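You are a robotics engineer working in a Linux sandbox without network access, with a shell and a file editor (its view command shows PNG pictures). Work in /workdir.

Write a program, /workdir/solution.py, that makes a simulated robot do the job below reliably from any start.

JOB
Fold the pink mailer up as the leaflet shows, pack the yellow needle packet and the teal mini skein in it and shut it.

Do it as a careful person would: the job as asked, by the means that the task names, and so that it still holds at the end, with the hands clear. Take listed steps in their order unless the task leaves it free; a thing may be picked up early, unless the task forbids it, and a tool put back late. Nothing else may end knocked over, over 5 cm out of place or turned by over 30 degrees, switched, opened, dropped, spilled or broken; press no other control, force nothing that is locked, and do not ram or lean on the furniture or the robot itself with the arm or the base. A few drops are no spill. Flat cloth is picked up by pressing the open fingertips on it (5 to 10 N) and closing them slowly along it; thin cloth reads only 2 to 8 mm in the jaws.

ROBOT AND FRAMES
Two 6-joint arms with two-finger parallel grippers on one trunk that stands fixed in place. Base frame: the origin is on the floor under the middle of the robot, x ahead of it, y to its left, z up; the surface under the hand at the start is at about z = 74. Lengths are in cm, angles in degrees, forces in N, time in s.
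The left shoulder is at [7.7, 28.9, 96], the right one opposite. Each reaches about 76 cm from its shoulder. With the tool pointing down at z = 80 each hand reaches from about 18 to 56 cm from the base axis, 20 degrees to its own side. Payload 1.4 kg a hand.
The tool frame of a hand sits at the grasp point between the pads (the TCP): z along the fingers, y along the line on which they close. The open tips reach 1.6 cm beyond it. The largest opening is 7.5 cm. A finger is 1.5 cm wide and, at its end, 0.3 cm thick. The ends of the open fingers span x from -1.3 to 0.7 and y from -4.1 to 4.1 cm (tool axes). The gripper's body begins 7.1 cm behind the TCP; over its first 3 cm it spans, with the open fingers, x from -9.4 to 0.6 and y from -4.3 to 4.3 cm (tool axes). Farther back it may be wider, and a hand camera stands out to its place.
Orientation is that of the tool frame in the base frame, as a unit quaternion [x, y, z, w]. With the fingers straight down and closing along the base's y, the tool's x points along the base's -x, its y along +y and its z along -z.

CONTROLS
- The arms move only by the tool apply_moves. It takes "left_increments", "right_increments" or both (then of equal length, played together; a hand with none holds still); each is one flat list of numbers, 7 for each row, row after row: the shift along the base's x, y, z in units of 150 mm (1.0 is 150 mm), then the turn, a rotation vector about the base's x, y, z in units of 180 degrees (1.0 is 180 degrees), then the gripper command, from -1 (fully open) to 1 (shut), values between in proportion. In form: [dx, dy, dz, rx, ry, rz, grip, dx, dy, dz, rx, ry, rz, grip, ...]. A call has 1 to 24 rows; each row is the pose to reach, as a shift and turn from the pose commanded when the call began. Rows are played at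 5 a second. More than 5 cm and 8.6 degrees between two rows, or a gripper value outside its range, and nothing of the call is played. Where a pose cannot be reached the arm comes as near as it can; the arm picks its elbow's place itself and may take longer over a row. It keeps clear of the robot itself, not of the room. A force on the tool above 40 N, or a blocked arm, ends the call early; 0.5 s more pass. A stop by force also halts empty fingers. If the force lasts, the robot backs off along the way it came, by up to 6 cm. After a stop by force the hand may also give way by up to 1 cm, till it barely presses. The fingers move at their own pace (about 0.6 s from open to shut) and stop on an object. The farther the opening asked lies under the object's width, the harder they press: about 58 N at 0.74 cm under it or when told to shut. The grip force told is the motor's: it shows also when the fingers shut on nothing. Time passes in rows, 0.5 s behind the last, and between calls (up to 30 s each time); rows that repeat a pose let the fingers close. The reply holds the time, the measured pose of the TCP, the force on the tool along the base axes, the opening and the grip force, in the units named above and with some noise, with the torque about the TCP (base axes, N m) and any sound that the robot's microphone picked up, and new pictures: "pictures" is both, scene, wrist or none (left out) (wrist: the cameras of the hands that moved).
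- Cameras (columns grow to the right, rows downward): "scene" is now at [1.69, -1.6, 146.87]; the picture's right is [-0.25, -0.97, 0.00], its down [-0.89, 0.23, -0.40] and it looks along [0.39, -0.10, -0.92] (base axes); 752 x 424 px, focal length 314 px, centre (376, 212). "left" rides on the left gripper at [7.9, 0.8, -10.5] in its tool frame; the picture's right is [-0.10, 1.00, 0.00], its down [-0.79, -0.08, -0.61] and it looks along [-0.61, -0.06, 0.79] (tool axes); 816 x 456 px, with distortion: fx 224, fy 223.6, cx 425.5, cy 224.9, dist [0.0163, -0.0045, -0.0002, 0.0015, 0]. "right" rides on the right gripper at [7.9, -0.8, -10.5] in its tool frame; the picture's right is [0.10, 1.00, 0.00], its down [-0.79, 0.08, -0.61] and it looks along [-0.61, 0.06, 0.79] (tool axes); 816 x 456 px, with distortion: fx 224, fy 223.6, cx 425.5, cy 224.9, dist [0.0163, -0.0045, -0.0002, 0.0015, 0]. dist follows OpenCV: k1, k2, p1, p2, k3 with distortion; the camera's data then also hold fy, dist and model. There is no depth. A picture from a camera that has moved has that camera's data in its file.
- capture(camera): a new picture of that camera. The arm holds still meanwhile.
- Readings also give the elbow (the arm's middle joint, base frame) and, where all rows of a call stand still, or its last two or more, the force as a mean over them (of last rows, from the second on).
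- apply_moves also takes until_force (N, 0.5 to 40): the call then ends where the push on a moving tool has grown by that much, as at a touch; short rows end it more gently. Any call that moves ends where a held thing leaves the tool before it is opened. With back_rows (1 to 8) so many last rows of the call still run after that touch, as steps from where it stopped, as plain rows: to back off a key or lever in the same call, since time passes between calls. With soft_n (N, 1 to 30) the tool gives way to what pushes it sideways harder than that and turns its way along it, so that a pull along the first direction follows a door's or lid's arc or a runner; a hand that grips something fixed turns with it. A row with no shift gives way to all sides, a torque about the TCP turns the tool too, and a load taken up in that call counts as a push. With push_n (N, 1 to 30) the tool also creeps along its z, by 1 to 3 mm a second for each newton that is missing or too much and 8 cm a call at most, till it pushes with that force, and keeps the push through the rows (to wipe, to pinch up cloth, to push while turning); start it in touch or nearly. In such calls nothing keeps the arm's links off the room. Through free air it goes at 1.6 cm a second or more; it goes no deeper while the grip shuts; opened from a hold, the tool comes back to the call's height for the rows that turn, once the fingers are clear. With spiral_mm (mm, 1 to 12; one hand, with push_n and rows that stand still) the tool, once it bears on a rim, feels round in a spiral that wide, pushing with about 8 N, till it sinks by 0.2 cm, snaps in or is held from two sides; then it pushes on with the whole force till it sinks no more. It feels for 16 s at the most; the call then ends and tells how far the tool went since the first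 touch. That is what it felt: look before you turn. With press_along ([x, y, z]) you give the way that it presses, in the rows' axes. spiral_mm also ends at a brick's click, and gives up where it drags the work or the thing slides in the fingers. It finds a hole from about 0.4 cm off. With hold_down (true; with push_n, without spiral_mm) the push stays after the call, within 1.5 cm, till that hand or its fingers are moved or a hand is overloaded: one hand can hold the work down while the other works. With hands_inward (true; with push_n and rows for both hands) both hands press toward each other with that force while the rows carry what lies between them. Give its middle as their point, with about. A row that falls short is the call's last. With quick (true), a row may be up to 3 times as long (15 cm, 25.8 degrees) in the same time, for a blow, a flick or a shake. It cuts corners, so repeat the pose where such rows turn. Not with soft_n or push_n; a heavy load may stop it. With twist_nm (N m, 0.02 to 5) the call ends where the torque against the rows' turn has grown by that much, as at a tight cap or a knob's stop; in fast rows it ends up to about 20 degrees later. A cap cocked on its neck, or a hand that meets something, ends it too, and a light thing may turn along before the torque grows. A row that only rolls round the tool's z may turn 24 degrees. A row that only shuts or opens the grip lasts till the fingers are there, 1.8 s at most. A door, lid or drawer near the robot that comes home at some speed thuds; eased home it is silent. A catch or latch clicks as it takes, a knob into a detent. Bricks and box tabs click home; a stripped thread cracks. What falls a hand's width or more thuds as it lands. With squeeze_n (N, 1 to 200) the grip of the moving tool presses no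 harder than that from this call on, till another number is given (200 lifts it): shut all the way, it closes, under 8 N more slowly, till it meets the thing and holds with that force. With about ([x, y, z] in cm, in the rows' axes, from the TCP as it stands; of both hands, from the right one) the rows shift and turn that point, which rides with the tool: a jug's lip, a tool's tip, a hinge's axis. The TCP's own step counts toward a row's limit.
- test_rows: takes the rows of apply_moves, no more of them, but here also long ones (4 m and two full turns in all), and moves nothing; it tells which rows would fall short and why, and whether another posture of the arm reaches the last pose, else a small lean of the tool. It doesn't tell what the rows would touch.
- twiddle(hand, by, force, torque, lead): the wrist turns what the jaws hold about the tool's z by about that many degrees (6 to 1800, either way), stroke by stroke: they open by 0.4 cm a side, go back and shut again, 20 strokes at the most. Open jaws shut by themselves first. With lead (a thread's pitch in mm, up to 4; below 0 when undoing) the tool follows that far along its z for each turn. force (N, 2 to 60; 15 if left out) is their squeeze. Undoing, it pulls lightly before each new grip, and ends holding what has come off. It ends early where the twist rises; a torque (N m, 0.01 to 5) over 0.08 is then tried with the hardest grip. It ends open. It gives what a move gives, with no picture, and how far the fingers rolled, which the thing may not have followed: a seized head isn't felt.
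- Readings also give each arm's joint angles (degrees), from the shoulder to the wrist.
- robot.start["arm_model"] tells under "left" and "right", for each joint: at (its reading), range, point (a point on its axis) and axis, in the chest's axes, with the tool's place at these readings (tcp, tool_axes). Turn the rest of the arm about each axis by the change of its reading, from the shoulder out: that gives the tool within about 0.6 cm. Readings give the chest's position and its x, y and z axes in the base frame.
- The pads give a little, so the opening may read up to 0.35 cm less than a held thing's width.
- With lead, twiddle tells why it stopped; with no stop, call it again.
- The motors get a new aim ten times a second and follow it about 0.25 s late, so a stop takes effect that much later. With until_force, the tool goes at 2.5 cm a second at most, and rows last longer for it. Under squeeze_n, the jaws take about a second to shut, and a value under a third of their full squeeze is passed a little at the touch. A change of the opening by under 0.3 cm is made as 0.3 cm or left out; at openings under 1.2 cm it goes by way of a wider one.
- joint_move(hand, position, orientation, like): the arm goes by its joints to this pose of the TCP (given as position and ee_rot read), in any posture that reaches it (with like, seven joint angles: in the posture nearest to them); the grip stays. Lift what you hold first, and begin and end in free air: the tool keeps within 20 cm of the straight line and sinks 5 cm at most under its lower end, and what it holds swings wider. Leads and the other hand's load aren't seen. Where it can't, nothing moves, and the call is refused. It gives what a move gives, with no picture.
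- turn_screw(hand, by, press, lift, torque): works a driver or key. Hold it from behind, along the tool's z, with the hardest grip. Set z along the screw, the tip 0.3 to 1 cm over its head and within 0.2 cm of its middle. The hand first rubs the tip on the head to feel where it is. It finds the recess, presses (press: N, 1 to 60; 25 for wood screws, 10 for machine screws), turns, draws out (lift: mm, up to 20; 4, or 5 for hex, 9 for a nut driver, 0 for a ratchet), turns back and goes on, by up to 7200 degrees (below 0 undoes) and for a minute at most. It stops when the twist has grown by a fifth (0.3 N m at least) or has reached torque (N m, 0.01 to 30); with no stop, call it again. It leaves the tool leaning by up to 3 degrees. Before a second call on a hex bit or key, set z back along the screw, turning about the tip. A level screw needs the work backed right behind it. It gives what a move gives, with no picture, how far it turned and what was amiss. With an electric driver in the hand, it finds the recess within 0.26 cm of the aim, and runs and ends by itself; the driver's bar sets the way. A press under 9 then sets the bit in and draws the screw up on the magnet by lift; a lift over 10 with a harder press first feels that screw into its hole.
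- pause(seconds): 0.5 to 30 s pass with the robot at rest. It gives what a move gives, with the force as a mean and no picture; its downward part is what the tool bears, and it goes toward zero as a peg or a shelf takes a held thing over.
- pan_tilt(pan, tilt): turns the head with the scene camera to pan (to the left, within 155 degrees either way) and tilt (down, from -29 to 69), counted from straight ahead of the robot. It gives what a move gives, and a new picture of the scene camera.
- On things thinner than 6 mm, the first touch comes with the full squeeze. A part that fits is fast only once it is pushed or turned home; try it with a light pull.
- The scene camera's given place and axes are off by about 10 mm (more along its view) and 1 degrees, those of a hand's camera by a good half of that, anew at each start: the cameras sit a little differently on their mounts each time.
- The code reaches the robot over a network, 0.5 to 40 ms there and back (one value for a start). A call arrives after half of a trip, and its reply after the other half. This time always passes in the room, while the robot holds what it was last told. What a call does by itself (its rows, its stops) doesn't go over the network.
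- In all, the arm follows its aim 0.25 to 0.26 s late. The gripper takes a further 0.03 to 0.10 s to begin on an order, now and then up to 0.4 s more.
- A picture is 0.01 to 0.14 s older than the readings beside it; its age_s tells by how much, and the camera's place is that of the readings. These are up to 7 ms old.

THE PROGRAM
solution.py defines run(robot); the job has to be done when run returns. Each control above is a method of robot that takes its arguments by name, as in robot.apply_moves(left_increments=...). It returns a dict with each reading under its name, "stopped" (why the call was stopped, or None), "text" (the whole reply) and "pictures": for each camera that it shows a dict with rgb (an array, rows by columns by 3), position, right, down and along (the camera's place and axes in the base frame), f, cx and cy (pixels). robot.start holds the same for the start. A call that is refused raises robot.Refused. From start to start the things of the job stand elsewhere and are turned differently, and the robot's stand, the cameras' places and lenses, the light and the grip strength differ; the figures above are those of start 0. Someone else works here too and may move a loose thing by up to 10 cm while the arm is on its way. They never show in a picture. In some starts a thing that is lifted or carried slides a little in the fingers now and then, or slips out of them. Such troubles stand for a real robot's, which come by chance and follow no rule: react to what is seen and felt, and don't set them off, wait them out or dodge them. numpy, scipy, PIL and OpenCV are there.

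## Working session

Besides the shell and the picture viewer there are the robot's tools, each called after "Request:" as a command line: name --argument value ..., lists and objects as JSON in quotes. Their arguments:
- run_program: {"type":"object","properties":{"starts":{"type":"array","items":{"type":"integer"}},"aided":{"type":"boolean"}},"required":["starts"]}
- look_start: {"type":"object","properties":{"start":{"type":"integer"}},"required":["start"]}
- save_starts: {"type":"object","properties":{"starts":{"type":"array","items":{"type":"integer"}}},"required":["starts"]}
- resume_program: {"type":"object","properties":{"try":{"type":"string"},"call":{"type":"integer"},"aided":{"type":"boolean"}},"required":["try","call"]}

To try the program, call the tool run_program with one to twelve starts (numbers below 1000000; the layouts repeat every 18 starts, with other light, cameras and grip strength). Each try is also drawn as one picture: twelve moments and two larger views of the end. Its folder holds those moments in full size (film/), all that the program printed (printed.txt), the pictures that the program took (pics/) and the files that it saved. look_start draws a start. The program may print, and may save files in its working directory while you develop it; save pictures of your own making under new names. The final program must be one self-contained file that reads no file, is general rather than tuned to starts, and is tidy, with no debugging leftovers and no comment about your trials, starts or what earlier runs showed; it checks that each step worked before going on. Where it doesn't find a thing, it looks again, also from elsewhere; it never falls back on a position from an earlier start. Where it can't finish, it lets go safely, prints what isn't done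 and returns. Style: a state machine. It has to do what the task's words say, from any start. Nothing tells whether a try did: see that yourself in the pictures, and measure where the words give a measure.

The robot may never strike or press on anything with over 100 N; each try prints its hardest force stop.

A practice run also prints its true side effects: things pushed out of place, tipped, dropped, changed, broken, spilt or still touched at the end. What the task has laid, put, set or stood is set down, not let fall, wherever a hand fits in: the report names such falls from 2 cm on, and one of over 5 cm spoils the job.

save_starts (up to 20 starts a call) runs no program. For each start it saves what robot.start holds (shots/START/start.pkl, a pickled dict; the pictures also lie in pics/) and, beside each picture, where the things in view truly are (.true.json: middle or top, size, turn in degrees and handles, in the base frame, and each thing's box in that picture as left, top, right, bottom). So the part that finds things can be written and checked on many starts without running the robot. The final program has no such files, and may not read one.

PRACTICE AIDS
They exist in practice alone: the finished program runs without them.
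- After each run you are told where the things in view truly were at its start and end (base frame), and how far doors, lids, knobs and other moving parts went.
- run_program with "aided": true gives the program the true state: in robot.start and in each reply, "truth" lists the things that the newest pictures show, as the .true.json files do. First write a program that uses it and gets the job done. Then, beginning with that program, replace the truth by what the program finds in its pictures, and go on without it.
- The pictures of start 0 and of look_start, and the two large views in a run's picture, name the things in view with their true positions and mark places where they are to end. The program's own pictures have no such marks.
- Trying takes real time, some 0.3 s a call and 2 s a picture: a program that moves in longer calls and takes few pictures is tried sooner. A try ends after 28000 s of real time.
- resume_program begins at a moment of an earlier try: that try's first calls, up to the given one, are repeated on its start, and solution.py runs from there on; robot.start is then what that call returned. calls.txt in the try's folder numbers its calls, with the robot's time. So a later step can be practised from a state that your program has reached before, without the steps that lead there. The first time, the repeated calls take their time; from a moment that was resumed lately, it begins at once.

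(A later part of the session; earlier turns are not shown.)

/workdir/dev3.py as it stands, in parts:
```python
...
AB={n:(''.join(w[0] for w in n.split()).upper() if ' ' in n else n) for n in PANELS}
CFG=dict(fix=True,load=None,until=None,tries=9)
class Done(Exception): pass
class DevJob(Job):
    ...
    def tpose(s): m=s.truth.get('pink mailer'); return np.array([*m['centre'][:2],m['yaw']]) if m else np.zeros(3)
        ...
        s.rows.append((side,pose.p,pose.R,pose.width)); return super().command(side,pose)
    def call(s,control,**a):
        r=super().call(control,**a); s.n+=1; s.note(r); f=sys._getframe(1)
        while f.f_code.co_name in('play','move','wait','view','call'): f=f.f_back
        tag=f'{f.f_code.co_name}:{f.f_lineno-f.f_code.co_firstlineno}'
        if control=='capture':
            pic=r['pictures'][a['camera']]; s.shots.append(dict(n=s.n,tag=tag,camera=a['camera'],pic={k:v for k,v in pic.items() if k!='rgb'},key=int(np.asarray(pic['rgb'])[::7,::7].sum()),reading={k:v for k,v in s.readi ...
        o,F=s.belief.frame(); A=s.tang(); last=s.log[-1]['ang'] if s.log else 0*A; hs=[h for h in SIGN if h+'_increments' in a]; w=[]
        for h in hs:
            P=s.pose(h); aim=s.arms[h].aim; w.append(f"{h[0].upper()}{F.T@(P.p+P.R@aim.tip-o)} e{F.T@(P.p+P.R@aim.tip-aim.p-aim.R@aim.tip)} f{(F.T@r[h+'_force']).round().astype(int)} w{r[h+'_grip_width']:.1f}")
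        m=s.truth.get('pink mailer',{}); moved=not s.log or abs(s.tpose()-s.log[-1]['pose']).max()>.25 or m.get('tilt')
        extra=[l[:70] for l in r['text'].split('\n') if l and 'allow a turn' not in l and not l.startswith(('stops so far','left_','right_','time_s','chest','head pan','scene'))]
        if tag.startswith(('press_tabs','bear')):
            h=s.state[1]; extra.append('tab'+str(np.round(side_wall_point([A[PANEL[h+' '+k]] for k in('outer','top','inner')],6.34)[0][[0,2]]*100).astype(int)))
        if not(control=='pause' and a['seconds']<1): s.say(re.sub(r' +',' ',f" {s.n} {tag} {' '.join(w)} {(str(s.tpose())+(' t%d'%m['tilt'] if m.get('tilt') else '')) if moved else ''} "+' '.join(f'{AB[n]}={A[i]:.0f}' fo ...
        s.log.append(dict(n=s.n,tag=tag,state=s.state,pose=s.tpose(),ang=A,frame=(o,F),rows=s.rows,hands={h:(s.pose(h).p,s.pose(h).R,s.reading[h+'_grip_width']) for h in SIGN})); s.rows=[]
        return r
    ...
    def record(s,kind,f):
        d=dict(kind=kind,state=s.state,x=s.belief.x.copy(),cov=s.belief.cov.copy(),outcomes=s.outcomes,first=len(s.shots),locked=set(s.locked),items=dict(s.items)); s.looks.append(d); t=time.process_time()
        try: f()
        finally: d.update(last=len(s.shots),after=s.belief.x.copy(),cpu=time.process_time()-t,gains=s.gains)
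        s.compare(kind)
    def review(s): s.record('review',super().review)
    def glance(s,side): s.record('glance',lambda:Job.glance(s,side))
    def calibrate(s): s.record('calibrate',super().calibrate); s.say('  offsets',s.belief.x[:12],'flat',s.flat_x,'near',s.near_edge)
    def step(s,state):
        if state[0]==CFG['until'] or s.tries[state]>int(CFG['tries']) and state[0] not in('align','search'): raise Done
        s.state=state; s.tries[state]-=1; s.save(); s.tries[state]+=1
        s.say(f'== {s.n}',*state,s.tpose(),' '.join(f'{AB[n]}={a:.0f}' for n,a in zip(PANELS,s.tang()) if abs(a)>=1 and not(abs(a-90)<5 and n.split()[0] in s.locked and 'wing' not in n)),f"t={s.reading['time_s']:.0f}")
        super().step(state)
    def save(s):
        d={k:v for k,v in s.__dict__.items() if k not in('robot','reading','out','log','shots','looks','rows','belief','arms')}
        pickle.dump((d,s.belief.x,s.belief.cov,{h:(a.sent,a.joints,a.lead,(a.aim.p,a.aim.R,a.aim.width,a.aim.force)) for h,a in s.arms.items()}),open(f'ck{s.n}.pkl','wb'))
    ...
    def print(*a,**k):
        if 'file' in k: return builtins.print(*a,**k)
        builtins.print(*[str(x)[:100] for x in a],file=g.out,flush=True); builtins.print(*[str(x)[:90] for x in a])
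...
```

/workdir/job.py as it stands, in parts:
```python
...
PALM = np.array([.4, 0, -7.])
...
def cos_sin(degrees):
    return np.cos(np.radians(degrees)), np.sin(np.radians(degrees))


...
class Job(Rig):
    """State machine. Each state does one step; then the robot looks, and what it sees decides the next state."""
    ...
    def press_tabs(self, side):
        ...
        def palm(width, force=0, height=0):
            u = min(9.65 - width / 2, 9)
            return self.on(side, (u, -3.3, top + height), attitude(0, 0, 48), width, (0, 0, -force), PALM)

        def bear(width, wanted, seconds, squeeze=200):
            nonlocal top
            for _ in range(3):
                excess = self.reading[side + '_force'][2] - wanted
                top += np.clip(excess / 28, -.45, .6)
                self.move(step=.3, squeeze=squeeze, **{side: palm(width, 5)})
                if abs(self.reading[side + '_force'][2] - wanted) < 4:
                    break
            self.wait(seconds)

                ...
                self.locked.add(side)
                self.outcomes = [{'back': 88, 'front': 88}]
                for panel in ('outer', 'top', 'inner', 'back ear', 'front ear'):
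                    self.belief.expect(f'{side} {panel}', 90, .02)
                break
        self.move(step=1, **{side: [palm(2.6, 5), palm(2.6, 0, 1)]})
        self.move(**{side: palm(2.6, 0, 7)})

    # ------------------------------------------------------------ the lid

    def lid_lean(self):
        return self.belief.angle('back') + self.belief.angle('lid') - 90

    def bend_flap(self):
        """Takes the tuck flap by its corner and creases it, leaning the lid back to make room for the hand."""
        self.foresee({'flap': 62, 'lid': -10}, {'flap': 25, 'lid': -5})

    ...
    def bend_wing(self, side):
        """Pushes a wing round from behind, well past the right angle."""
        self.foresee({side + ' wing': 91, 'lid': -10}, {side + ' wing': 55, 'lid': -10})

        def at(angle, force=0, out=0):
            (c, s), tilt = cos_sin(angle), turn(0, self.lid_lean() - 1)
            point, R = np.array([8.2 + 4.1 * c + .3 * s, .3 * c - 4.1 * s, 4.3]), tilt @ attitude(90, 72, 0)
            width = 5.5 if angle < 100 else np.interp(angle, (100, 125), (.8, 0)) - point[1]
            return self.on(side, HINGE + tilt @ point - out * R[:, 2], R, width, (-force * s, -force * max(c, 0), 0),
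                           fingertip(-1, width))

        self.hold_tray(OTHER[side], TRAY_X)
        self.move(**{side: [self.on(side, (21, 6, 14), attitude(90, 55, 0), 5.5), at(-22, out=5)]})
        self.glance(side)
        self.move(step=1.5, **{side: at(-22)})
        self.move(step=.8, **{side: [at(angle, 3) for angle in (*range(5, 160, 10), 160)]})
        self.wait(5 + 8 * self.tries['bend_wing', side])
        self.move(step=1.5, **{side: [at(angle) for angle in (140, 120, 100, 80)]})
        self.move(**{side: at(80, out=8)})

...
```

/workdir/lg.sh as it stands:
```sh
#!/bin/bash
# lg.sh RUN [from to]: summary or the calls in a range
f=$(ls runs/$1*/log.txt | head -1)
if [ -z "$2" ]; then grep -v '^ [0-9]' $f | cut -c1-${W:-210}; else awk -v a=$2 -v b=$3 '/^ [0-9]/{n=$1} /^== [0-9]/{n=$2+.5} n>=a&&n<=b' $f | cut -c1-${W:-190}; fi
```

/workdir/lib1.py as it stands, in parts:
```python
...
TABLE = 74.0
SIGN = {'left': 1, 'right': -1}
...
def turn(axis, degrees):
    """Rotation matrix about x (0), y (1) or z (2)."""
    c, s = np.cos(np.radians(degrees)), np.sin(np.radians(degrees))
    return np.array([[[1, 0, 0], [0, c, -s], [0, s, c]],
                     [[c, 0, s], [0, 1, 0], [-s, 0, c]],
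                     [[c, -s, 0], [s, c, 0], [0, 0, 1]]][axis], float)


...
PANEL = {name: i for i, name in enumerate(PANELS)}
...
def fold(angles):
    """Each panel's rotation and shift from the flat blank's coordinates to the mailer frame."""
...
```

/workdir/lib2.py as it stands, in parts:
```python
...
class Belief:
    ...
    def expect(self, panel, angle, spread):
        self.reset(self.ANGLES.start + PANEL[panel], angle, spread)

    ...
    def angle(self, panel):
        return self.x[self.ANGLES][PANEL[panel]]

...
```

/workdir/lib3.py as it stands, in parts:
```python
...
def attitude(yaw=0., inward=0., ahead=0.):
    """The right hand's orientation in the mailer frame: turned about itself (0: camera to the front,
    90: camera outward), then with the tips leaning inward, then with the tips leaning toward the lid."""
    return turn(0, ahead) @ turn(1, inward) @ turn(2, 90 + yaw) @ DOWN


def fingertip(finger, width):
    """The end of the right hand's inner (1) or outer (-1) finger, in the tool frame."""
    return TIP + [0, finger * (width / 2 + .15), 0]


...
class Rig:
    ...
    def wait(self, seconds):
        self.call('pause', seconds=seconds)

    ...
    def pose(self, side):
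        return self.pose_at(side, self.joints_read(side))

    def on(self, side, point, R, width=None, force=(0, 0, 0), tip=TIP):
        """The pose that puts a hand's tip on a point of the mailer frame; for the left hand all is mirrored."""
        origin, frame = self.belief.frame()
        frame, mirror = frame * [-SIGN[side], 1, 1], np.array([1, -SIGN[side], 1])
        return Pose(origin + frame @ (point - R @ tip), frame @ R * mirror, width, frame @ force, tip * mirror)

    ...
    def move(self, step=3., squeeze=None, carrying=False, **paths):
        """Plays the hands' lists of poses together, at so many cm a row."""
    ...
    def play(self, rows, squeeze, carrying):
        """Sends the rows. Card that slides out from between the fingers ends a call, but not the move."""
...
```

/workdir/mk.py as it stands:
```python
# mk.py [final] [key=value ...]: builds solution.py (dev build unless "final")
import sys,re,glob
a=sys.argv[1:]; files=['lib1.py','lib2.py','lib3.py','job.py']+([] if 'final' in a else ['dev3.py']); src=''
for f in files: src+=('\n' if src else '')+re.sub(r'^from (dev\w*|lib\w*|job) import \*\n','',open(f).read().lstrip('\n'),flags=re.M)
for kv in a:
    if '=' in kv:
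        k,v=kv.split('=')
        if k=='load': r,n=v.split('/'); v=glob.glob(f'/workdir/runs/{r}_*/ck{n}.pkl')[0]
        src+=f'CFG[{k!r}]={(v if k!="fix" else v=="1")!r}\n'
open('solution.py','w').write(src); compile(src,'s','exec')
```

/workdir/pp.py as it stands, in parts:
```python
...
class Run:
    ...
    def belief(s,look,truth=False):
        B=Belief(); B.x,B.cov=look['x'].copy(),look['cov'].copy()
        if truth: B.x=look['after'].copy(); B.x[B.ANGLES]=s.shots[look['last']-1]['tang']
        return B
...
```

View /workdir/v/a.png

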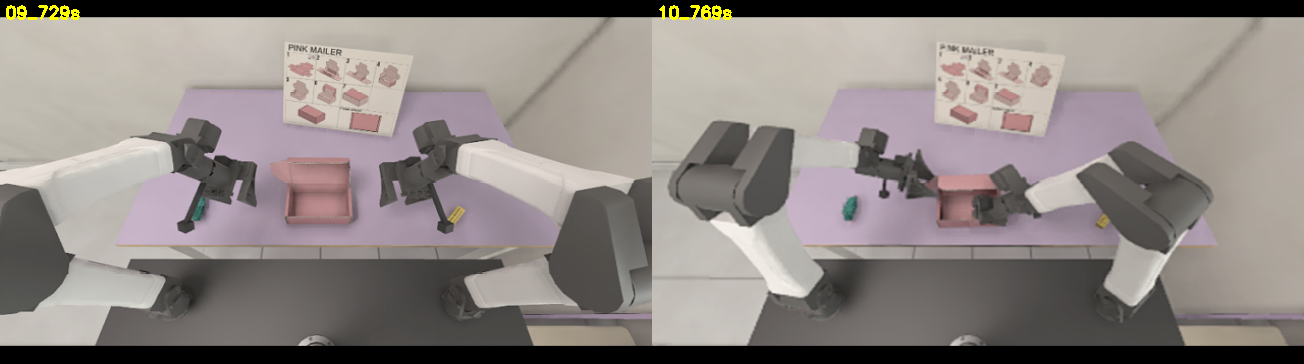

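```bash
cd /workdir; python3 - <<'E'
s=open('dev3.py').read()
s=s.replace("CFG=dict(fix=True,load=None,until=None,tries=9)","CFG=dict(fix=True,load=None,until=None,tries=9,split=None)")
s=s.replace("    def call(s,control,**a):\n","""    def play(s,rows,squeeze,carrying):
        n=int(CFG['split']) if CFG['split'] and len(rows)>12 else len(rows)
        for k in range(0,len(rows),n): super().play(rows[k:k+n],squeeze,carrying)
    def call(s,control,**a):
""")
s=s.replace("        if not(control=='pause'","""        if tag.startswith('bend_wing'):
            h=s.state[1]; P=s.pose(h); t=P.p+P.R@(fingertip(-1,r[h+'_grip_width'])*[1,-SIGN[h],1]); tp=s.tpose(); t=turn(2,tp[2]).T@(t-[*tp[:2],TABLE]); Rr,sh=fold(A); k=PANEL['lid']; t=Rr[k].T@(t-sh[k])
            extra.append('r%.1f a%.0f s%.1f'%(np.hypot(abs(t[0])-8.2,t[2]),np.degrees(np.arctan2(t[2],abs(t[0])-8.2)),t[1]-12.21))
        if not(control=='pause'""")
open('dev3.py','w').write(s)
E
python3 mk.py load=059/361 split=3 tries=1 until=pack
```

```text
(no output)
```

Request:
resume_program --try "059_start6" --call 361 --aided true

```text
start 6: the program ran to its end; ended at 784 s after 35 calls; force stops 0; side effects: none; picture: runs/060_start6/film.png
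truly, at the start (base frame, cm): pink mailer middle [42.3, -0.2, 74.1], turned -72.0 degrees; yellow needle packet middle [32.3, -41.0, 74.8], turned -42.0 degrees; pink mailer inside top [42.7, -0.1, 74.3], turned -72.0 degrees; teal mini skein middle [47.6, 26.1, 75.7], turned -33.0 degrees; pink mailer left front ear middle [30.3, 8.1, 74.1], turned to -0.0 degrees (shut 90.0, open 0.0); pink mailer right front ear middle [37.4, -14.0, 74.1], turned to -0.0 degrees (shut 90.0, open 0.0); pink mailer left outer wall middle [38.5, 11.7, 74.1], turned to -0.0 degrees (shut 90.0, open 0.0); pink mailer left wall top middle [37.4, 15.0, 74.1], turned to 0.0 degrees (shut 90.0, open 0.0); pink mailer left inner wall middle [36.4, 18.3, 74.1], turned to 0.0 degrees (shut 90.0, open 0.0); pink mailer front wall middle [33.8, -3.0, 74.1], turned to 0.0 degrees (shut 90.0, open 0.0); pink mailer right outer wall middle [46.2, -12.1, 74.1], turned to -0.0 degrees (shut 90.0, open 0.0); pink mailer right wall top middle [47.3, -15.4, 74.1], turned to 0.0 degrees (shut 90.0, open 0.0); pink mailer right inner wall middle [48.3, -18.7, 74.1], turned to 0.0 degrees (shut 90.0, open 0.0); pink mailer left back ear middle [47.3, 13.6, 74.1], turned to 0.0 degrees (shut 90.0, open 0.0); pink mailer back wall middle [51.0, 2.6, 74.1], turned to -0.0 degrees (shut 90.0, open 0.0); pink mailer right back ear middle [54.4, -8.5, 74.1], turned to 0.0 degrees (shut 90.0, open 0.0)
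truly, at the end (base frame, cm): pink mailer middle [35.4, 0.0, 74.1], turned -88.0 degrees; yellow needle packet middle [32.3, -41.0, 74.8], turned -42.0 degrees; pink mailer inside top [35.8, 0.0, 74.3], turned -88.0 degrees; teal mini skein middle [35.0, 36.5, 75.7], turned 3.0 degrees; pink mailer left lid wing middle [40.0, 10.6, 86.3], turned to 20.2 degrees (shut 90.0, open 0.0); pink mailer left wall top middle [35.0, 9.0, 80.5], turned to 90.2 degrees (shut 90.0, open 0.0); pink mailer right lid wing middle [39.2, -8.1, 86.2], turned to 88.2 degrees (shut 90.0, open 0.0); pink mailer right wall top middle [35.8, -9.0, 80.5], turned to 89.2 degrees (shut 90.0, open 0.0); pink mailer left outer wall middle [35.0, 9.3, 77.3], turned to 89.6 degrees (shut 90.0, open 0.0); pink mailer right outer wall middle [35.8, -9.4, 77.3], turned to 89.6 degrees (shut 90.0, open 0.0); pink mailer left inner wall middle [35.0, 8.6, 77.3], turned to 89.1 degrees (shut 90.0, open 0.0); pink mailer right inner wall middle [35.8, -8.7, 77.4], turned to 90.1 degrees (shut 90.0, open 0.0); pink mailer tuck flap middle [38.6, 0.1, 93.2], turned to 62.6 degrees (shut 90.0, open 0.0); pink mailer lid middle [41.2, 0.2, 86.2], turned to -0.2 degrees (shut 90.0, open 0.0); pink mailer front wall middle [29.6, -0.3, 77.3], turned to 91.0 degrees (shut 90.0, open 0.0); pink mailer back wall middle [41.3, 0.2, 77.3], turned to 90.6 degrees (shut 90.0, open 0.0)
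truly, parts that move: pink mailer left front ear turns from 90 (shut) to 0 (open) degrees: -0 at the start, -0 to 90 on the way, 89.5 at the end; pink mailer right front ear turns from 90 (shut) to 0 (open) degrees: -0 at the start, -0 to 90 on the way, 89.5 at the end; pink mailer left outer wall turns from 90 (shut) to 0 (open) degrees: -0 at the start, -1.6 to 90.4 on the way, 89.6 at the end; pink mailer left wall top turns from 90 (shut) to 0 (open) degrees: 0 at the start, -4.6 to 98.1 on the way, 90.2 at the end; pink mailer left inner wall turns from 90 (shut) to 0 (open) degrees: 0 at the start, 0 to 108.3 on the way, 89.1 at the end; pink mailer front wall turns from 90 (shut) to 0 (open) degrees: 0 at the start, 0 to 91.2 on the way, 91 at the end; pink mailer right outer wall turns from 90 (shut) to 0 (open) degrees: -0 at the start, -0.2 to 90.4 on the way, 89.6 at the end; pink mailer right wall top turns from 90 (shut) to 0 (open) degrees: 0 at the start, -1.4 to 90.7 on the way, 89.2 at the end
```

```bash
cd /workdir; ./lg.sh 060 368 396
```

```text
 368 bend_wing:12 L[-21.7 -0.3 13. ] e[-5.1 -9.4 1.3] f[0 -1 0] w7.0 r15.6 a26 s4.9
 369 bend_wing:12 L[-21.7 2.9 13.1] e[-5. -6.2 1.4] f[0 1 0] w6.4 r14.1 a16 s5.8
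 370 bend_wing:12 L[-21.5 6.2 13.3] e[-4.8 -2.9 1.7] f[1 -1 -1] w6.1 r13.3 a3 s6.8
 371 bend_wing:12 L[-21.2 9.1 13.9] e[-4.5 0. 2.2] f[0 -1 1] w5.5 r13.0 a-7 s8.0
 372 bend_wing:12 L[-17.9 9.1 12. ] e[-1.2 -0. 0.3] f[0 -1 0] w5.5 r9.8 a-12 s6.2
 373 bend_wing:12 L[-16.7 9. 11.4] e[-0.1 -0.1 -0.2] f[0 -2 0] w5.5 r8.7 a-14 s5.6
 glance err[ 0.1 -0.2 -0. ] front=88/90
 376 bend_wing:14 L[-11.9 8.2 10. ] e[-0.1 -0.5 -0.1] f[-1 2 -1] w5.5 r3.8 a-23 s4.0
 377 bend_wing:15 L[-12.3 4.4 11. ] e[-7.9 -0.9 -0. ] f[0 3 -1] w5.5 LW=6 r3.9 a8 s4.0
 378 bend_wing:15 L[-11.8 2.7 11.5] e[-7.4 -2.6 0.4] f[-2 3 -2] w5.5 [35.7 0.1 -89. ] t1 LW=20 r3.8 a31 s4.2
 379 bend_wing:15 L[-10.3 1.7 11.9] e[-5.8 -3.7 0.9] f[-3 3 0] w5.5 [35.7 0.1 -89. ] t1 LW=44 r3.6 a61 s4.4
 380 bend_wing:15 L[-8.3 2.2 12.1] e[-3.8 -3.1 1.1] f[-3 5 0] w5.5 [35.7 0.1 -89. ] t1 lid=15 LW=22 r0.2 a153 s5.5
 381 bend_wing:15 L[-7.4 3.2 11.8] e[-3. -2.2 0.8] f[-9 1 4] w4.4 [35.6 -0.3 -91. ] LW=21 r0.5 a180 s5.3
 382 bend_wing:15 L[-6.1 3.8 11.6] e[-1.6 -1.5 0.6] f[-1 0 2] w3.6 lid=13 r1.9 a-176 s5.1
 383 bend_wing:15 L[-5.4 4.5 11.7] e[-0.9 -0.8 0.6] f[-8 -1 6] w2.9 lid=8 r2.6 a-178 s5.1
 384 bend_wing:15 L[-4.8 5.7 11.9] e[-0.4 0.4 0.9] f[-13 -1 15] w2.0 [35.6 -0.6 -93. ] lid=5 LW=20 r2.6 a-173 s5.4
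 385 bend_wing:15 L[-4.8 6.1 12. ] e[-0.3 0.8 0.9] f[-18 -2 19] w1.9 lid=3 r2.6 a-172 s5.5
 386 bend_wing:16 r2.6 a-172 s5.5
 387 bend_wing:17 L[-9.2 3.9 11.8] e[0. 0.8 0.2] f[1 1 0] w5.5 [35. 0.1 -88. ] lid=8 LW=20 r0.6 a9 s5.4
 388 bend_wing:18 L[-16.8 4.3 13.9] e[0.1 0.6 -0.1] f[0 -2 0] w5.5 back=91 r8.2 a-9 s7.4
 389 withdraw:5 L[-18.8 -4.9 14.1] e[0.2 0.1 0.1] f[-1 -1 0] w7.5 
 390 withdraw:5 R[2.3 -5.6 3.3] e[-0.2 0. 0.1] f[1 0 0] w4.0 [35.3 0.2 -89. ] 
 391 withdraw:5 R[2. -5.4 10.3] e[-0.5 0.3 0.3] f[1 0 -1] w4.0 lid=2 
 392 withdraw:5 R[18.9 -4.8 14. ] e[-0.1 0.2 -0. ] f[0 -1 0] w7.5 [35.4 0. -88. ] 
 review err[0.2 0. 0.2] front=88/91
== end 396 [ 35.4   0.  -88. ] base=0 front=91 back=91 lid=-0 flap=63 RFE=90 RBE=90 RO=90 RT=89 RI=90 RW=88 LFE=90 LBE=90 LO=90 LT=90 LI=89 LW=20 t=784 cpu=1
```

```bash
cd /workdir; cat > solution.py <<'E'
def run(robot):
    for c in ('left','scene','right'):
        r=robot.capture(camera=c)
    for t in r['truth']:
        if 'wing' in t['name'] or t['name'].endswith('lid'): print(t)
E
```

```text
(no output)
```

Request:
resume_program --try "060_start6" --call 379 --aided true

```text
start 6: the program ran to its end; ended at 751 s after 3 calls; force stops 0; side effects: kit box front is still touched; kit box left dust is still touched; picture: runs/061_start6/film.png
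truly, at the start (base frame, cm): pink mailer middle [42.3, -0.2, 74.1], turned -72.0 degrees; yellow needle packet middle [32.3, -41.0, 74.8], turned -42.0 degrees; pink mailer inside top [42.7, -0.1, 74.3], turned -72.0 degrees; teal mini skein middle [47.6, 26.1, 75.7], turned -33.0 degrees; pink mailer left front ear middle [30.3, 8.1, 74.1], turned to -0.0 degrees (shut 90.0, open 0.0); pink mailer right front ear middle [37.4, -14.0, 74.1], turned to -0.0 degrees (shut 90.0, open 0.0); pink mailer left outer wall middle [38.5, 11.7, 74.1], turned to -0.0 degrees (shut 90.0, open 0.0); pink mailer left wall top middle [37.4, 15.0, 74.1], turned to 0.0 degrees (shut 90.0, open 0.0); pink mailer left inner wall middle [36.4, 18.3, 74.1], turned to 0.0 degrees (shut 90.0, open 0.0); pink mailer front wall middle [33.8, -3.0, 74.1], turned to 0.0 degrees (shut 90.0, open 0.0); pink mailer right outer wall middle [46.2, -12.1, 74.1], turned to -0.0 degrees (shut 90.0, open 0.0); pink mailer right wall top middle [47.3, -15.4, 74.1], turned to 0.0 degrees (shut 90.0, open 0.0); pink mailer right inner wall middle [48.3, -18.7, 74.1], turned to 0.0 degrees (shut 90.0, open 0.0); pink mailer left back ear middle [47.3, 13.6, 74.1], turned to 0.0 degrees (shut 90.0, open 0.0); pink mailer back wall middle [51.0, 2.6, 74.1], turned to -0.0 degrees (shut 90.0, open 0.0); pink mailer right back ear middle [54.4, -8.5, 74.1], turned to 0.0 degrees (shut 90.0, open 0.0)
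truly, at the end (base frame, cm): pink mailer middle [35.7, 0.1, 74.2], turned -89.0 degrees; yellow needle packet middle [32.3, -41.0, 74.8], turned -42.0 degrees; pink mailer inside top [36.1, 0.1, 74.4], turned -89.0 degrees; teal mini skein middle [35.0, 36.5, 75.7], turned 3.0 degrees; pink mailer left lid wing middle [39.1, 10.1, 86.3], turned to 43.7 degrees (shut 90.0, open 0.0); pink mailer front wall middle [29.8, 0.1, 77.3], turned to 91.2 degrees (shut 90.0, open 0.0); pink mailer left wall top middle [35.5, 9.2, 80.5], turned to 90.3 degrees (shut 90.0, open 0.0); pink mailer right inner wall middle [35.7, -8.5, 77.5], turned to 90.0 degrees (shut 90.0, open 0.0); pink mailer right wall top middle [35.7, -8.9, 80.5], turned to 89.3 degrees (shut 90.0, open 0.0); pink mailer right outer wall middle [35.7, -9.2, 77.4], turned to 89.6 degrees (shut 90.0, open 0.0); pink mailer left outer wall middle [35.5, 9.5, 77.4], turned to 89.6 degrees (shut 90.0, open 0.0); pink mailer left inner wall middle [35.5, 8.8, 77.4], turned to 89.1 degrees (shut 90.0, open 0.0); pink mailer lid middle [40.8, 0.2, 86.4], turned to 3.2 degrees (shut 90.0, open 0.0); pink mailer back wall middle [41.4, 0.2, 77.5], turned to 91.2 degrees (shut 90.0, open 0.0); pink mailer right lid wing middle [38.5, -8.1, 86.2], turned to 88.6 degrees (shut 90.0, open 0.0); pink mailer tuck flap middle [37.6, 0.2, 93.1], turned to 63.2 degrees (shut 90.0, open 0.0)
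truly, parts that move: pink mailer left front ear turns from 90 (shut) to 0 (open) degrees: -0 at the start, -0 to -0 on the way, -0 at the end; pink mailer right front ear turns from 90 (shut) to 0 (open) degrees: -0 at the start, -0 to -0 on the way, -0 at the end; pink mailer left outer wall turns from 90 (shut) to 0 (open) degrees: -0 at the start, -0 to 89.6 on the way, 89.6 at the end; pink mailer left wall top turns from 90 (shut) to 0 (open) degrees: 0 at the start, 0 to 90.3 on the way, 90.3 at the end; pink mailer left inner wall turns from 90 (shut) to 0 (open) degrees: 0 at the start, 0 to 89.1 on the way, 89.1 at the end; pink mailer front wall turns from 90 (shut) to 0 (open) degrees: 0 at the start, 0 to 91.2 on the way, 91.2 at the end; pink mailer right outer wall turns from 90 (shut) to 0 (open) degrees: -0 at the start, -0 to 89.6 on the way, 89.6 at the end; pink mailer right wall top turns from 90 (shut) to 0 (open) degrees: 0 at the start, 0 to 89.3 on the way, 89.3 at the end
{'name': 'pink mailer left lid wing', 'centre': [39.1, 10.1, 86.3], 'handles': [[37.4, 11.7, 87.3]], 'moves': 'turns', 'axis': [-0.09, 0.0, 1.0], 'pivot': [40.7, 8.4, 86.2], 'now': 43.7, 'shut_open': [90.0, 0.0]}
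{'name': 'pink mailer lid', 'centre': [40.8, 0.2, 86.4], 'moves': 'turns', 'axis': [0.01, -1.0, 0.0], 'pivot': [41.3, 0.2, 80.6], 'now': 3.2, 'shut_open': [90.0, 0.0]}
{'name': 'pink mailer right lid wing', 'centre': [38.5, -8.1, 86.2], 'handles': [[36.2, -8.2, 87.2]], 'moves': 'turns', 'axis': [0.09, 0.0, -1.0], 'pivot': [40.9, -8.0, 86.2], 'now': 88.6, 'shut_open': [90.0, 0.0]}
```

```bash
cd /workdir; python3 - <<'E'
s=open('job.py').read()
s=s.replace('''        """Pushes a wing round from behind, well past the right angle."""''','''        """Pushes a wing round from behind, well past the right angle, following the lid as it gives way."""''')
s=s.replace("""            (c, s), tilt = cos_sin(angle), turn(0, self.lid_lean() - 1)
            point, R = np.array([8.2 + 4.1 * c + .3 * s, .3 * c - 4.1 * s, 4.3]), tilt @ attitude(90, 72, 0)
""","""            give = np.interp(angle, (0, 25, 65, 95, 130), (0, 16, 18, 10, 0)) if force else 0
            (c, s), tilt = cos_sin(angle), turn(0, self.lid_lean() - 1 + give)
            point, R = np.array([8.2 + 4.1 * c + .3 * s, .3 * c - 4.1 * s, 4.1]), tilt @ attitude(90, 72, 0)
""")
a=s.index("        def bear(width"); b=s.index("    # ------------------------------------------------------------ the lid")
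s=s[:a]+'''        def bear(width, wanted, squeeze=200):
            force = 0
            while self.reading[side + '_force'][2] < wanted - 2.5 and force < 45 and self.clicks < 2:
                force += np.clip(.7 * (wanted - self.reading[side + '_force'][2]), 2, 9)
                self.move(step=.3, squeeze=squeeze, **{side: palm(width, force)})
            return force

        self.clicks = 0
        self.move(step=1, squeeze=200, **{side: palm(3.7, 0, .9)})
        self.move(step=.5, **{side: palm(3.7, 0, .2)})
        bear(3.6, 21)
        self.wait(6)
        for wanted in (27, 30, 30, 32):
            self.move(step=.5, squeeze=200, **{side: palm(max(self.reading[side + '_grip_width'], 2), 0, .6)})
            self.move(step=.4, **{side: palm(0, 0, .6)})
            self.wait(2)
            force = bear(0, wanted, 7)
            if self.clicks < 2:
                self.wait(3)
            if self.clicks < 2:
                self.move(squeeze=200, **{side: palm(1.3, force)})
                self.wait(2)
            if self.clicks >= 2:
                self.locked.add(side)
                self.outcomes = [{'back': 88, 'front': 88}]
                for panel in ('outer', 'top', 'inner', 'back ear', 'front ear'):
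                    self.belief.expect(f'{side} {panel}', 90, .02)
                break
        self.move(step=1, squeeze=200, **{side: [palm(2.6), palm(2.6, 0, 1)]})
        self.move(**{side: palm(2.6, 0, 7)})

'''+s[b:]
s=s.replace("return self.on(side, (u, -3.3, top + height), attitude(0, 0, 48), width, (0, 0, -force), PALM)","return self.on(side, (u, -3.3, 7 + height), attitude(0, 0, 48), width, (0, 0, -force), PALM)")
open('job.py','w').write(s)
s=open('dev3.py').read()
s=s.replace("    def glance(s,side): s.record('glance',lambda:Job.glance(s,side))","""    def glance(s,side):
        s.record('glance',lambda:Job.glance(s,side))
        if CFG['live']: s.call('capture',camera='scene')""")
s=s.replace("split=None)","split=None,live=None)")
open('dev3.py','w').write(s)
E
python3 mk.py load=059/361 split=3 tries=1 live=1 until=pack
```

```text
(no output)
```

Request:
resume_program --try "060_start6" --call 361 --aided true

```text
start 6: the program ran to its end; ended at 786 s after 38 calls; force stops 0; side effects: none; picture: runs/062_start6/film.png
truly, at the start (base frame, cm): pink mailer middle [42.3, -0.2, 74.1], turned -72.0 degrees; yellow needle packet middle [32.3, -41.0, 74.8], turned -42.0 degrees; pink mailer inside top [42.7, -0.1, 74.3], turned -72.0 degrees; teal mini skein middle [47.6, 26.1, 75.7], turned -33.0 degrees; pink mailer left front ear middle [30.3, 8.1, 74.1], turned to -0.0 degrees (shut 90.0, open 0.0); pink mailer right front ear middle [37.4, -14.0, 74.1], turned to -0.0 degrees (shut 90.0, open 0.0); pink mailer left outer wall middle [38.5, 11.7, 74.1], turned to -0.0 degrees (shut 90.0, open 0.0); pink mailer left wall top middle [37.4, 15.0, 74.1], turned to 0.0 degrees (shut 90.0, open 0.0); pink mailer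 left inner wall middle [36.4, 18.3, 74.1], turned to 0.0 degrees (shut 90.0, open 0.0); pink mailer front wall middle [33.8, -3.0, 74.1], turned to 0.0 degrees (shut 90.0, open 0.0); pink mailer right outer wall middle [46.2, -12.1, 74.1], turned to -0.0 degrees (shut 90.0, open 0.0); pink mailer right wall top middle [47.3, -15.4, 74.1], turned to 0.0 degrees (shut 90.0, open 0.0); pink mailer right inner wall middle [48.3, -18.7, 74.1], turned to 0.0 degrees (shut 90.0, open 0.0); pink mailer left back ear middle [47.3, 13.6, 74.1], turned to 0.0 degrees (shut 90.0, open 0.0); pink mailer back wall middle [51.0, 2.6, 74.1], turned to -0.0 degrees (shut 90.0, open 0.0); pink mailer right back ear middle [54.4, -8.5, 74.1], turned to 0.0 degrees (shut 90.0, open 0.0)
truly, at the end (base frame, cm): pink mailer middle [35.9, 0.0, 74.1], turned -90.0 degrees; yellow needle packet middle [32.3, -41.0, 74.8], turned -42.0 degrees; pink mailer inside top [36.3, 0.0, 74.3], turned -90.0 degrees; teal mini skein middle [35.0, 36.5, 75.7], turned 3.0 degrees; pink mailer left wall top middle [36.0, 9.0, 80.5], turned to 90.2 degrees (shut 90.0, open 0.0); pink mailer right wall top middle [35.8, -9.0, 80.5], turned to 89.3 degrees (shut 90.0, open 0.0); pink mailer left lid wing middle [40.4, 8.1, 86.5], turned to 92.4 degrees (shut 90.0, open 0.0); pink mailer right lid wing middle [40.3, -8.3, 86.5], turned to 88.6 degrees (shut 90.0, open 0.0); pink mailer left outer wall middle [36.0, 9.4, 77.3], turned to 89.6 degrees (shut 90.0, open 0.0); pink mailer right outer wall middle [35.8, -9.3, 77.3], turned to 89.6 degrees (shut 90.0, open 0.0); pink mailer left inner wall middle [36.0, 8.7, 77.3], turned to 89.1 degrees (shut 90.0, open 0.0); pink mailer right inner wall middle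 [35.8, -8.6, 77.4], turned to 90.1 degrees (shut 90.0, open 0.0); pink mailer tuck flap middle [41.1, 0.0, 93.4], turned to 62.8 degrees (shut 90.0, open 0.0); pink mailer front wall middle [30.0, 0.1, 77.3], turned to 90.3 degrees (shut 90.0, open 0.0); pink mailer lid middle [42.6, 0.0, 86.1], turned to -6.6 degrees (shut 90.0, open 0.0); pink mailer back wall middle [41.8, 0.0, 77.3], turned to 89.2 degrees (shut 90.0, open 0.0)
truly, parts that move: pink mailer left front ear turns from 90 (shut) to 0 (open) degrees: -0 at the start, -0 to 89.5 on the way, 89.5 at the end; pink mailer right front ear turns from 90 (shut) to 0 (open) degrees: -0 at the start, -0 to -0 on the way, -0 at the end; pink mailer left outer wall turns from 90 (shut) to 0 (open) degrees: -0 at the start, -0 to 89.6 on the way, 89.6 at the end; pink mailer left wall top turns from 90 (shut) to 0 (open) degrees: 0 at the start, 0 to 90.3 on the way, 90.2 at the end; pink mailer left inner wall turns from 90 (shut) to 0 (open) degrees: 0 at the start, 0 to 89.1 on the way, 89.1 at the end; pink mailer front wall turns from 90 (shut) to 0 (open) degrees: 0 at the start, 0 to 91.2 on the way, 90.3 at the end; pink mailer right outer wall turns from 90 (shut) to 0 (open) degrees: -0 at the start, -0 to 89.6 on the way, 89.6 at the end; pink mailer right wall top turns from 90 (shut) to 0 (open) degrees: 0 at the start, 0 to 89.3 on the way, 89.3 at the end
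```

```bash
cd /workdir; ./lg.sh 062 377 399 | sed 's/ e\[[^]]*\]//'
```

```text
 378 bend_wing:15 L[-11.9 8.1 9.9] f[-1 1 -1] w5.5 r3.8 a-23 s3.8
 379 bend_wing:16 L[-12.4 4.2 10.7] f[0 2 -1] w5.5 [35.7 0.1 -90. ] t1 back=90 lid=-9 LW=6 r4.0 a1 s3.8
 380 bend_wing:16 L[-12.2 2.4 10.5] f[-1 3 -1] w5.5 [35.6 0.2 -89. ] t1 LW=14 r3.9 a21 s3.8
 381 bend_wing:16 L[-11.4 0.7 10.2] f[-3 2 0] w5.5 [35.6 0.2 -89. ] t1 LW=43 r4.2 a48 s3.4
 382 bend_wing:16 L[-9.4 -0.3 10.6] f[-2 1 -1] w5.5 [35.6 0.2 -89. ] t1 lid=-2 LW=82 r3.8 a77 s4.1
 383 bend_wing:16 L[-8. -0. 11.1] f[0 -2 1] w5.5 lid=-5 LW=103 r3.9 a98 s4.2
 384 bend_wing:16 L[-6.9 1.1 11.4] f[-1 -2 1] w4.4 lid=-7 LW=120 r3.9 a116 s4.4
 385 bend_wing:16 L[-5.9 2.2 11.5] f[-1 -1 0] w3.5 lid=-9 LW=134 r4.0 a132 s4.5
 386 bend_wing:16 L[-5.2 3.3 11.5] f[-2 -3 1] w2.8 lid=-10 LW=145 r4.2 a145 s4.5
 387 bend_wing:16 L[-4.5 4.6 11.1] f[-3 -2 1] w2.0 [35.8 0. -90. ] back=88 lid=-12 LW=153 r4.4 a149 s4.2
 388 bend_wing:16 L[-4.4 5. 11. ] f[-3 -3 2] w1.7 [35.8 0. -91. ] r4.4 a151 s4.2
 389 bend_wing:17 r4.5 a150 s4.1
 390 bend_wing:18 L[-9.3 3.5 11.4] f[-1 -1 -1] w5.5 lid=-7 LW=93 r3.4 a73 s4.5
 391 bend_wing:19 L[-16.9 3.9 13.7] f[1 -1 1] w5.5 r9.2 a21 s6.8
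 392 withdraw:5 L[-18.8 -4.8 14. ] f[-1 0 0] w7.5 
 393 withdraw:5 R[2.5 -5.6 3.2] f[0 0 1] w4.0 [35.9 0. -90. ] 
 394 withdraw:5 R[2. -5.2 10.5] f[0 -1 -2] w4.0 
 395 withdraw:5 R[18.9 -4.8 14. ] f[0 -1 0] w7.5 
 review err[ 0.2 0.1 -0.4] front=88/90 skein[ 0.9 -0.2 1. ]
== end 399 [ 35.9   0.  -90. ] base=0 front=90 back=89 lid=-7 flap=63 RFE=90 RBE=90 RO=90 RT=89 RI=90 RW=89 LFE=90 LBE=90 LO=90 LT=90 LI=89 LW=92 t=785 cpu=2
```

```bash
cd /workdir; python3 - <<'E'
s=open('dev3.py').read()
s=s.replace("""        if state[0]==CFG['until'] or s.tries[state]>int(CFG['tries']) and state[0] not in('align','search'): raise Done
        s.state=state; s.tries[state]-=1; s.save(); s.tries[state]+=1
""","""        s.state=state; s.tries[state]-=1; s.save(); s.tries[state]+=1
        if state[0]==CFG['until'] or s.tries[state]>int(CFG['tries']) and state[0] not in('align','search'): raise Done
""")
open('dev3.py','w').write(s)
E
python3 mk.py load=059/361 tries=2
```

```text
(no output)
```

Request:
resume_program --try "062_start6" --call 361 --aided true

```text
start 6: the program ran to its end; ended at 863 s after 73 calls; force stops 0; side effects: none; picture: runs/063_start6/film.png
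truly, at the start (base frame, cm): pink mailer middle [42.3, -0.2, 74.1], turned -72.0 degrees; yellow needle packet middle [32.3, -41.0, 74.8], turned -42.0 degrees; pink mailer inside top [42.7, -0.1, 74.3], turned -72.0 degrees; teal mini skein middle [47.6, 26.1, 75.7], turned -33.0 degrees; pink mailer left front ear middle [30.3, 8.1, 74.1], turned to -0.0 degrees (shut 90.0, open 0.0); pink mailer right front ear middle [37.4, -14.0, 74.1], turned to -0.0 degrees (shut 90.0, open 0.0); pink mailer left outer wall middle [38.5, 11.7, 74.1], turned to -0.0 degrees (shut 90.0, open 0.0); pink mailer left wall top middle [37.4, 15.0, 74.1], turned to 0.0 degrees (shut 90.0, open 0.0); pink mailer left inner wall middle [36.4, 18.3, 74.1], turned to 0.0 degrees (shut 90.0, open 0.0); pink mailer front wall middle [33.8, -3.0, 74.1], turned to 0.0 degrees (shut 90.0, open 0.0); pink mailer right outer wall middle [46.2, -12.1, 74.1], turned to -0.0 degrees (shut 90.0, open 0.0); pink mailer right wall top middle [47.3, -15.4, 74.1], turned to 0.0 degrees (shut 90.0, open 0.0); pink mailer right inner wall middle [48.3, -18.7, 74.1], turned to 0.0 degrees (shut 90.0, open 0.0); pink mailer left back ear middle [47.3, 13.6, 74.1], turned to 0.0 degrees (shut 90.0, open 0.0); pink mailer back wall middle [51.0, 2.6, 74.1], turned to -0.0 degrees (shut 90.0, open 0.0); pink mailer right back ear middle [54.4, -8.5, 74.1], turned to 0.0 degrees (shut 90.0, open 0.0)
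truly, at the end (base frame, cm): pink mailer right wall top middle [35.4, -8.9, 80.5], turned to 89.1 degrees (shut 90.0, open 0.0); pink mailer left wall top middle [36.2, 9.1, 80.5], turned to 90.1 degrees (shut 90.0, open 0.0); pink mailer right outer wall middle [35.4, -9.2, 77.3], turned to 89.6 degrees (shut 90.0, open 0.0); pink mailer left outer wall middle [36.2, 9.5, 77.3], turned to 89.6 degrees (shut 90.0, open 0.0); pink mailer right lid wing middle [35.5, -8.1, 77.9], turned to 89.1 degrees (shut 90.0, open 0.0); pink mailer left lid wing middle [36.3, 8.4, 77.9], turned to 89.1 degrees (shut 90.0, open 0.0); pink mailer right inner wall middle [35.4, -8.5, 77.4], turned to 90.3 degrees (shut 90.0, open 0.0); pink mailer left inner wall middle [36.2, 8.8, 77.3], turned to 89.2 degrees (shut 90.0, open 0.0); pink mailer lid middle [35.9, 0.1, 80.2], turned to 91.3 degrees (shut 90.0, open 0.0); pink mailer front wall middle [29.9, 0.4, 77.3], turned to 89.3 degrees (shut 90.0, open 0.0); pink mailer tuck flap middle [30.2, 0.4, 77.2], turned to 88.2 degrees (shut 90.0, open 0.0); pink mailer back wall middle [41.7, -0.1, 77.3], turned to 91.0 degrees (shut 90.0, open 0.0)
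truly, parts that move: pink mailer left front ear turns from 90 (shut) to 0 (open) degrees: -0 at the start, -0 to 89.5 on the way, 89.5 at the end; pink mailer right front ear turns from 90 (shut) to 0 (open) degrees: -0 at the start, -0 to -0 on the way, -0 at the end; pink mailer left outer wall turns from 90 (shut) to 0 (open) degrees: -0 at the start, -0 to 89.6 on the way, 89.6 at the end; pink mailer left wall top turns from 90 (shut) to 0 (open) degrees: 0 at the start, 0 to 90.3 on the way, 90.1 at the end; pink mailer left inner wall turns from 90 (shut) to 0 (open) degrees: 0 at the start, 0 to 89.2 on the way, 89.2 at the end; pink mailer front wall turns from 90 (shut) to 0 (open) degrees: 0 at the start, 0 to 90.3 on the way, 89.3 at the end; pink mailer right outer wall turns from 90 (shut) to 0 (open) degrees: -0 at the start, -0 to 89.6 on the way, 89.6 at the end; pink mailer right wall top turns from 90 (shut) to 0 (open) degrees: 0 at the start, 0 to 89.3 on the way, 89.1 at the end
Done: the mailer is folded, packed and shut.
```

```bash
cd /workdir; ./lg.sh 063 371 500 | grep -v withdraw
```

```text
 371 bend_wing:15 L[-11.9 8.2 9.8] e[-0. -0.4 -0.2] f[-1 1 -1] w5.4 r3.9 a-22 s3.8
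 372 bend_wing:16 L[-5.1 3.4 11.5] e[-0.6 -1.8 0.6] f[-1 -1 0] w2.8 [35.6 0.1 -89. ] lid=-10 LW=146 r4.3 a143 s4.5
 373 bend_wing:16 L[-4.4 5. 11. ] e[0.1 -0.2 0.2] f[-3 -3 2] w1.7 [35.8 -0.1 -90. ] back=88 lid=-12 LW=154 r4.3 a152 s4.2
 374 bend_wing:17 [35.8 -0.1 -91. ] r4.3 a151 s4.2
 375 bend_wing:18 L[-9.2 3.5 11.5] e[-0. 0.4 0. ] f[0 -1 0] w5.5 lid=-7 LW=93 r3.5 a72 s4.6
 376 bend_wing:19 L[-16.7 4.2 13.6] e[0.1 0.5 -0.2] f[1 -1 -1] w5.5 r9.1 a19 s6.8
 review err[ 0.3 0.1 -0. ] front=88/90 packet[ 0.8 -0.4 -5. ]
== 384 pack skein [ 35.9   0.  -90. ] front=90 back=89 lid=-7 flap=63 RW=88 LW=92 t=778
 385 take:7 L[-36.1 -1.5 6.6] e[0.1 -0.8 -0.4] f[0 0 0] w6.5 
 388 take:15 L[-36.5 -1.8 0.5] e[0.1 -0.4 -0.3] f[0 0 1] w6.5 
 389 take:16 L[-36.6 -1.5 0.6] e[0. -0.1 -0.2] f[-1 0 1] w3.5 
 390 take:20 L[-36.8 -0.8 2.4] e[-0.2 0.5 0.1] f[-1 0 -1] w3.5 
 391 pack:11 L[-3.1 0.2 7. ] e[-0.1 -0.2 -0. ] f[0 0 0] w3.5 
 392 pack:13 L[-3.2 0.2 1. ] e[-0.2 -0.2 -0.1] f[0 0 1] w3.5 
 393 pack:14 L[-3.2 0.2 1. ] e[-0.2 -0.2 -0.1] f[1 0 1] w5.3 LW=89 
 394 pack:15 L[-14.1 -3.6 11.9] e[-0.1 -0.1 -0.1] f[1 0 0] w5.3 
 review err[0.2 0.2 0.3] front=88/90 LW=92/89 skein[ 0.8 0.2 -1. ]
== 400 pack packet [ 35.9   0.  -90. ] front=90 back=89 lid=-7 flap=63 RW=88 LW=89 t=800
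 401 take:7 R[40.9 -3.7 6.9] e[0. -0.1 -0.1] f[0 0 1] w6.4 
 404 take:15 R[41. -4.2 0.5] e[-0.1 -0.4 -0.3] f[-1 1 1] w6.4 
 405 take:16 R[41.4 -3.8 0.7] e[0.2 -0.1 -0.1] f[-1 -1 0] w2.3 
 406 take:20 R[41.6 -3.1 2.6] e[0.4 0.6 0.3] f[-1 -1 -2] w2.3 
 407 pack:11 R[2.6 -0.4 8.3] e[-0.4 -0.8 1.3] f[2 -2 0] w2.3 
 408 pack:11 R[3. 0.2 7. ] e[-0. -0.2 -0. ] f[1 -1 0] w2.3 
 409 pack:13 R[3.2 0.2 0.9] e[0.2 -0.2 -0.2] f[1 -1 0] w2.3 
 410 pack:14 R[3.2 0.3 0.9] e[0.2 -0.1 -0.2] f[-1 0 1] w4.2 
 411 pack:15 R[14. -3.6 12.2] e[0. -0.1 0.2] f[-1 1 0] w4.2 
 review err[0.2 0.1 0.3] front=88/90 packet[1.8 0. 1. ]
== 417 shut [ 36.1   0.1 -90. ] front=90 back=89 lid=-6 flap=62 RW=88 LW=89 t=824
 418 shut:17 R[-0.2 4.1 22.8] e[-0.2 0.2 -0.1] f[2 -3 -2] w6.9 
 glance err[ 0.3 0.1 -0.1] front=88/90 LW=91/89
 421 shut:19 R[0.2 1.4 17.3] e[0.2 -0.3 -0.2] f[0 -1 3] w6.9 back=90 lid=3 flap=98 
 422 shut:20 R[0.2 -4.1 9.6] e[0.2 0.2 3.4] f[1 -1 3] w4.5 [35.7 0.2 -90. ] back=91 lid=49 flap=126 stopped in row 21 (right hand): the held thing left the tool; the comm
 423 shut:20 L[-18.8 -5.4 14. ] e[0.1 -0.1 0. ] f[0 1 0] w7.5 R[0.3 -4.6 5.7] e[0.3 -0.4 -0.5] f[1 -3 6] w4.5 [36. 0.3 -91. ] lid=74 flap=123 
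 424 shut:23 R[0.5 -1.3 6.5] e[0.5 -0.2 -0.4] f[3 -2 12] w7.5 [35.8 0.1 -92. ] lid=91 flap=88 
 425 shut:24 
 426 shut:25 R[0.1 -0.8 11.7] e[0.1 0.3 0.1] f[0 0 0] w7.5 
 429 get_in_step:5 
 430 get_in_step:5 
 review err[0.2 0.2 0. ] packet[2.2 0.2 4. ]
Done: the mailer is folded, packed and shut.
== end 434 [ 35.8   0.1 -92. ] base=0 front=89 back=91 lid=91 flap=88 RFE=90 RBE=90 RO=90 RT=89 RI=90 RW=89 LFE=90 LBE=90 LO=90 LT=90 LI=89 LW=89 t=863 cpu=3
```

View /workdir/runs/063_start6/film.png

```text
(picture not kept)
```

```bash
cd /workdir; python3 mk.py tries=3
```

```text
(no output)
```

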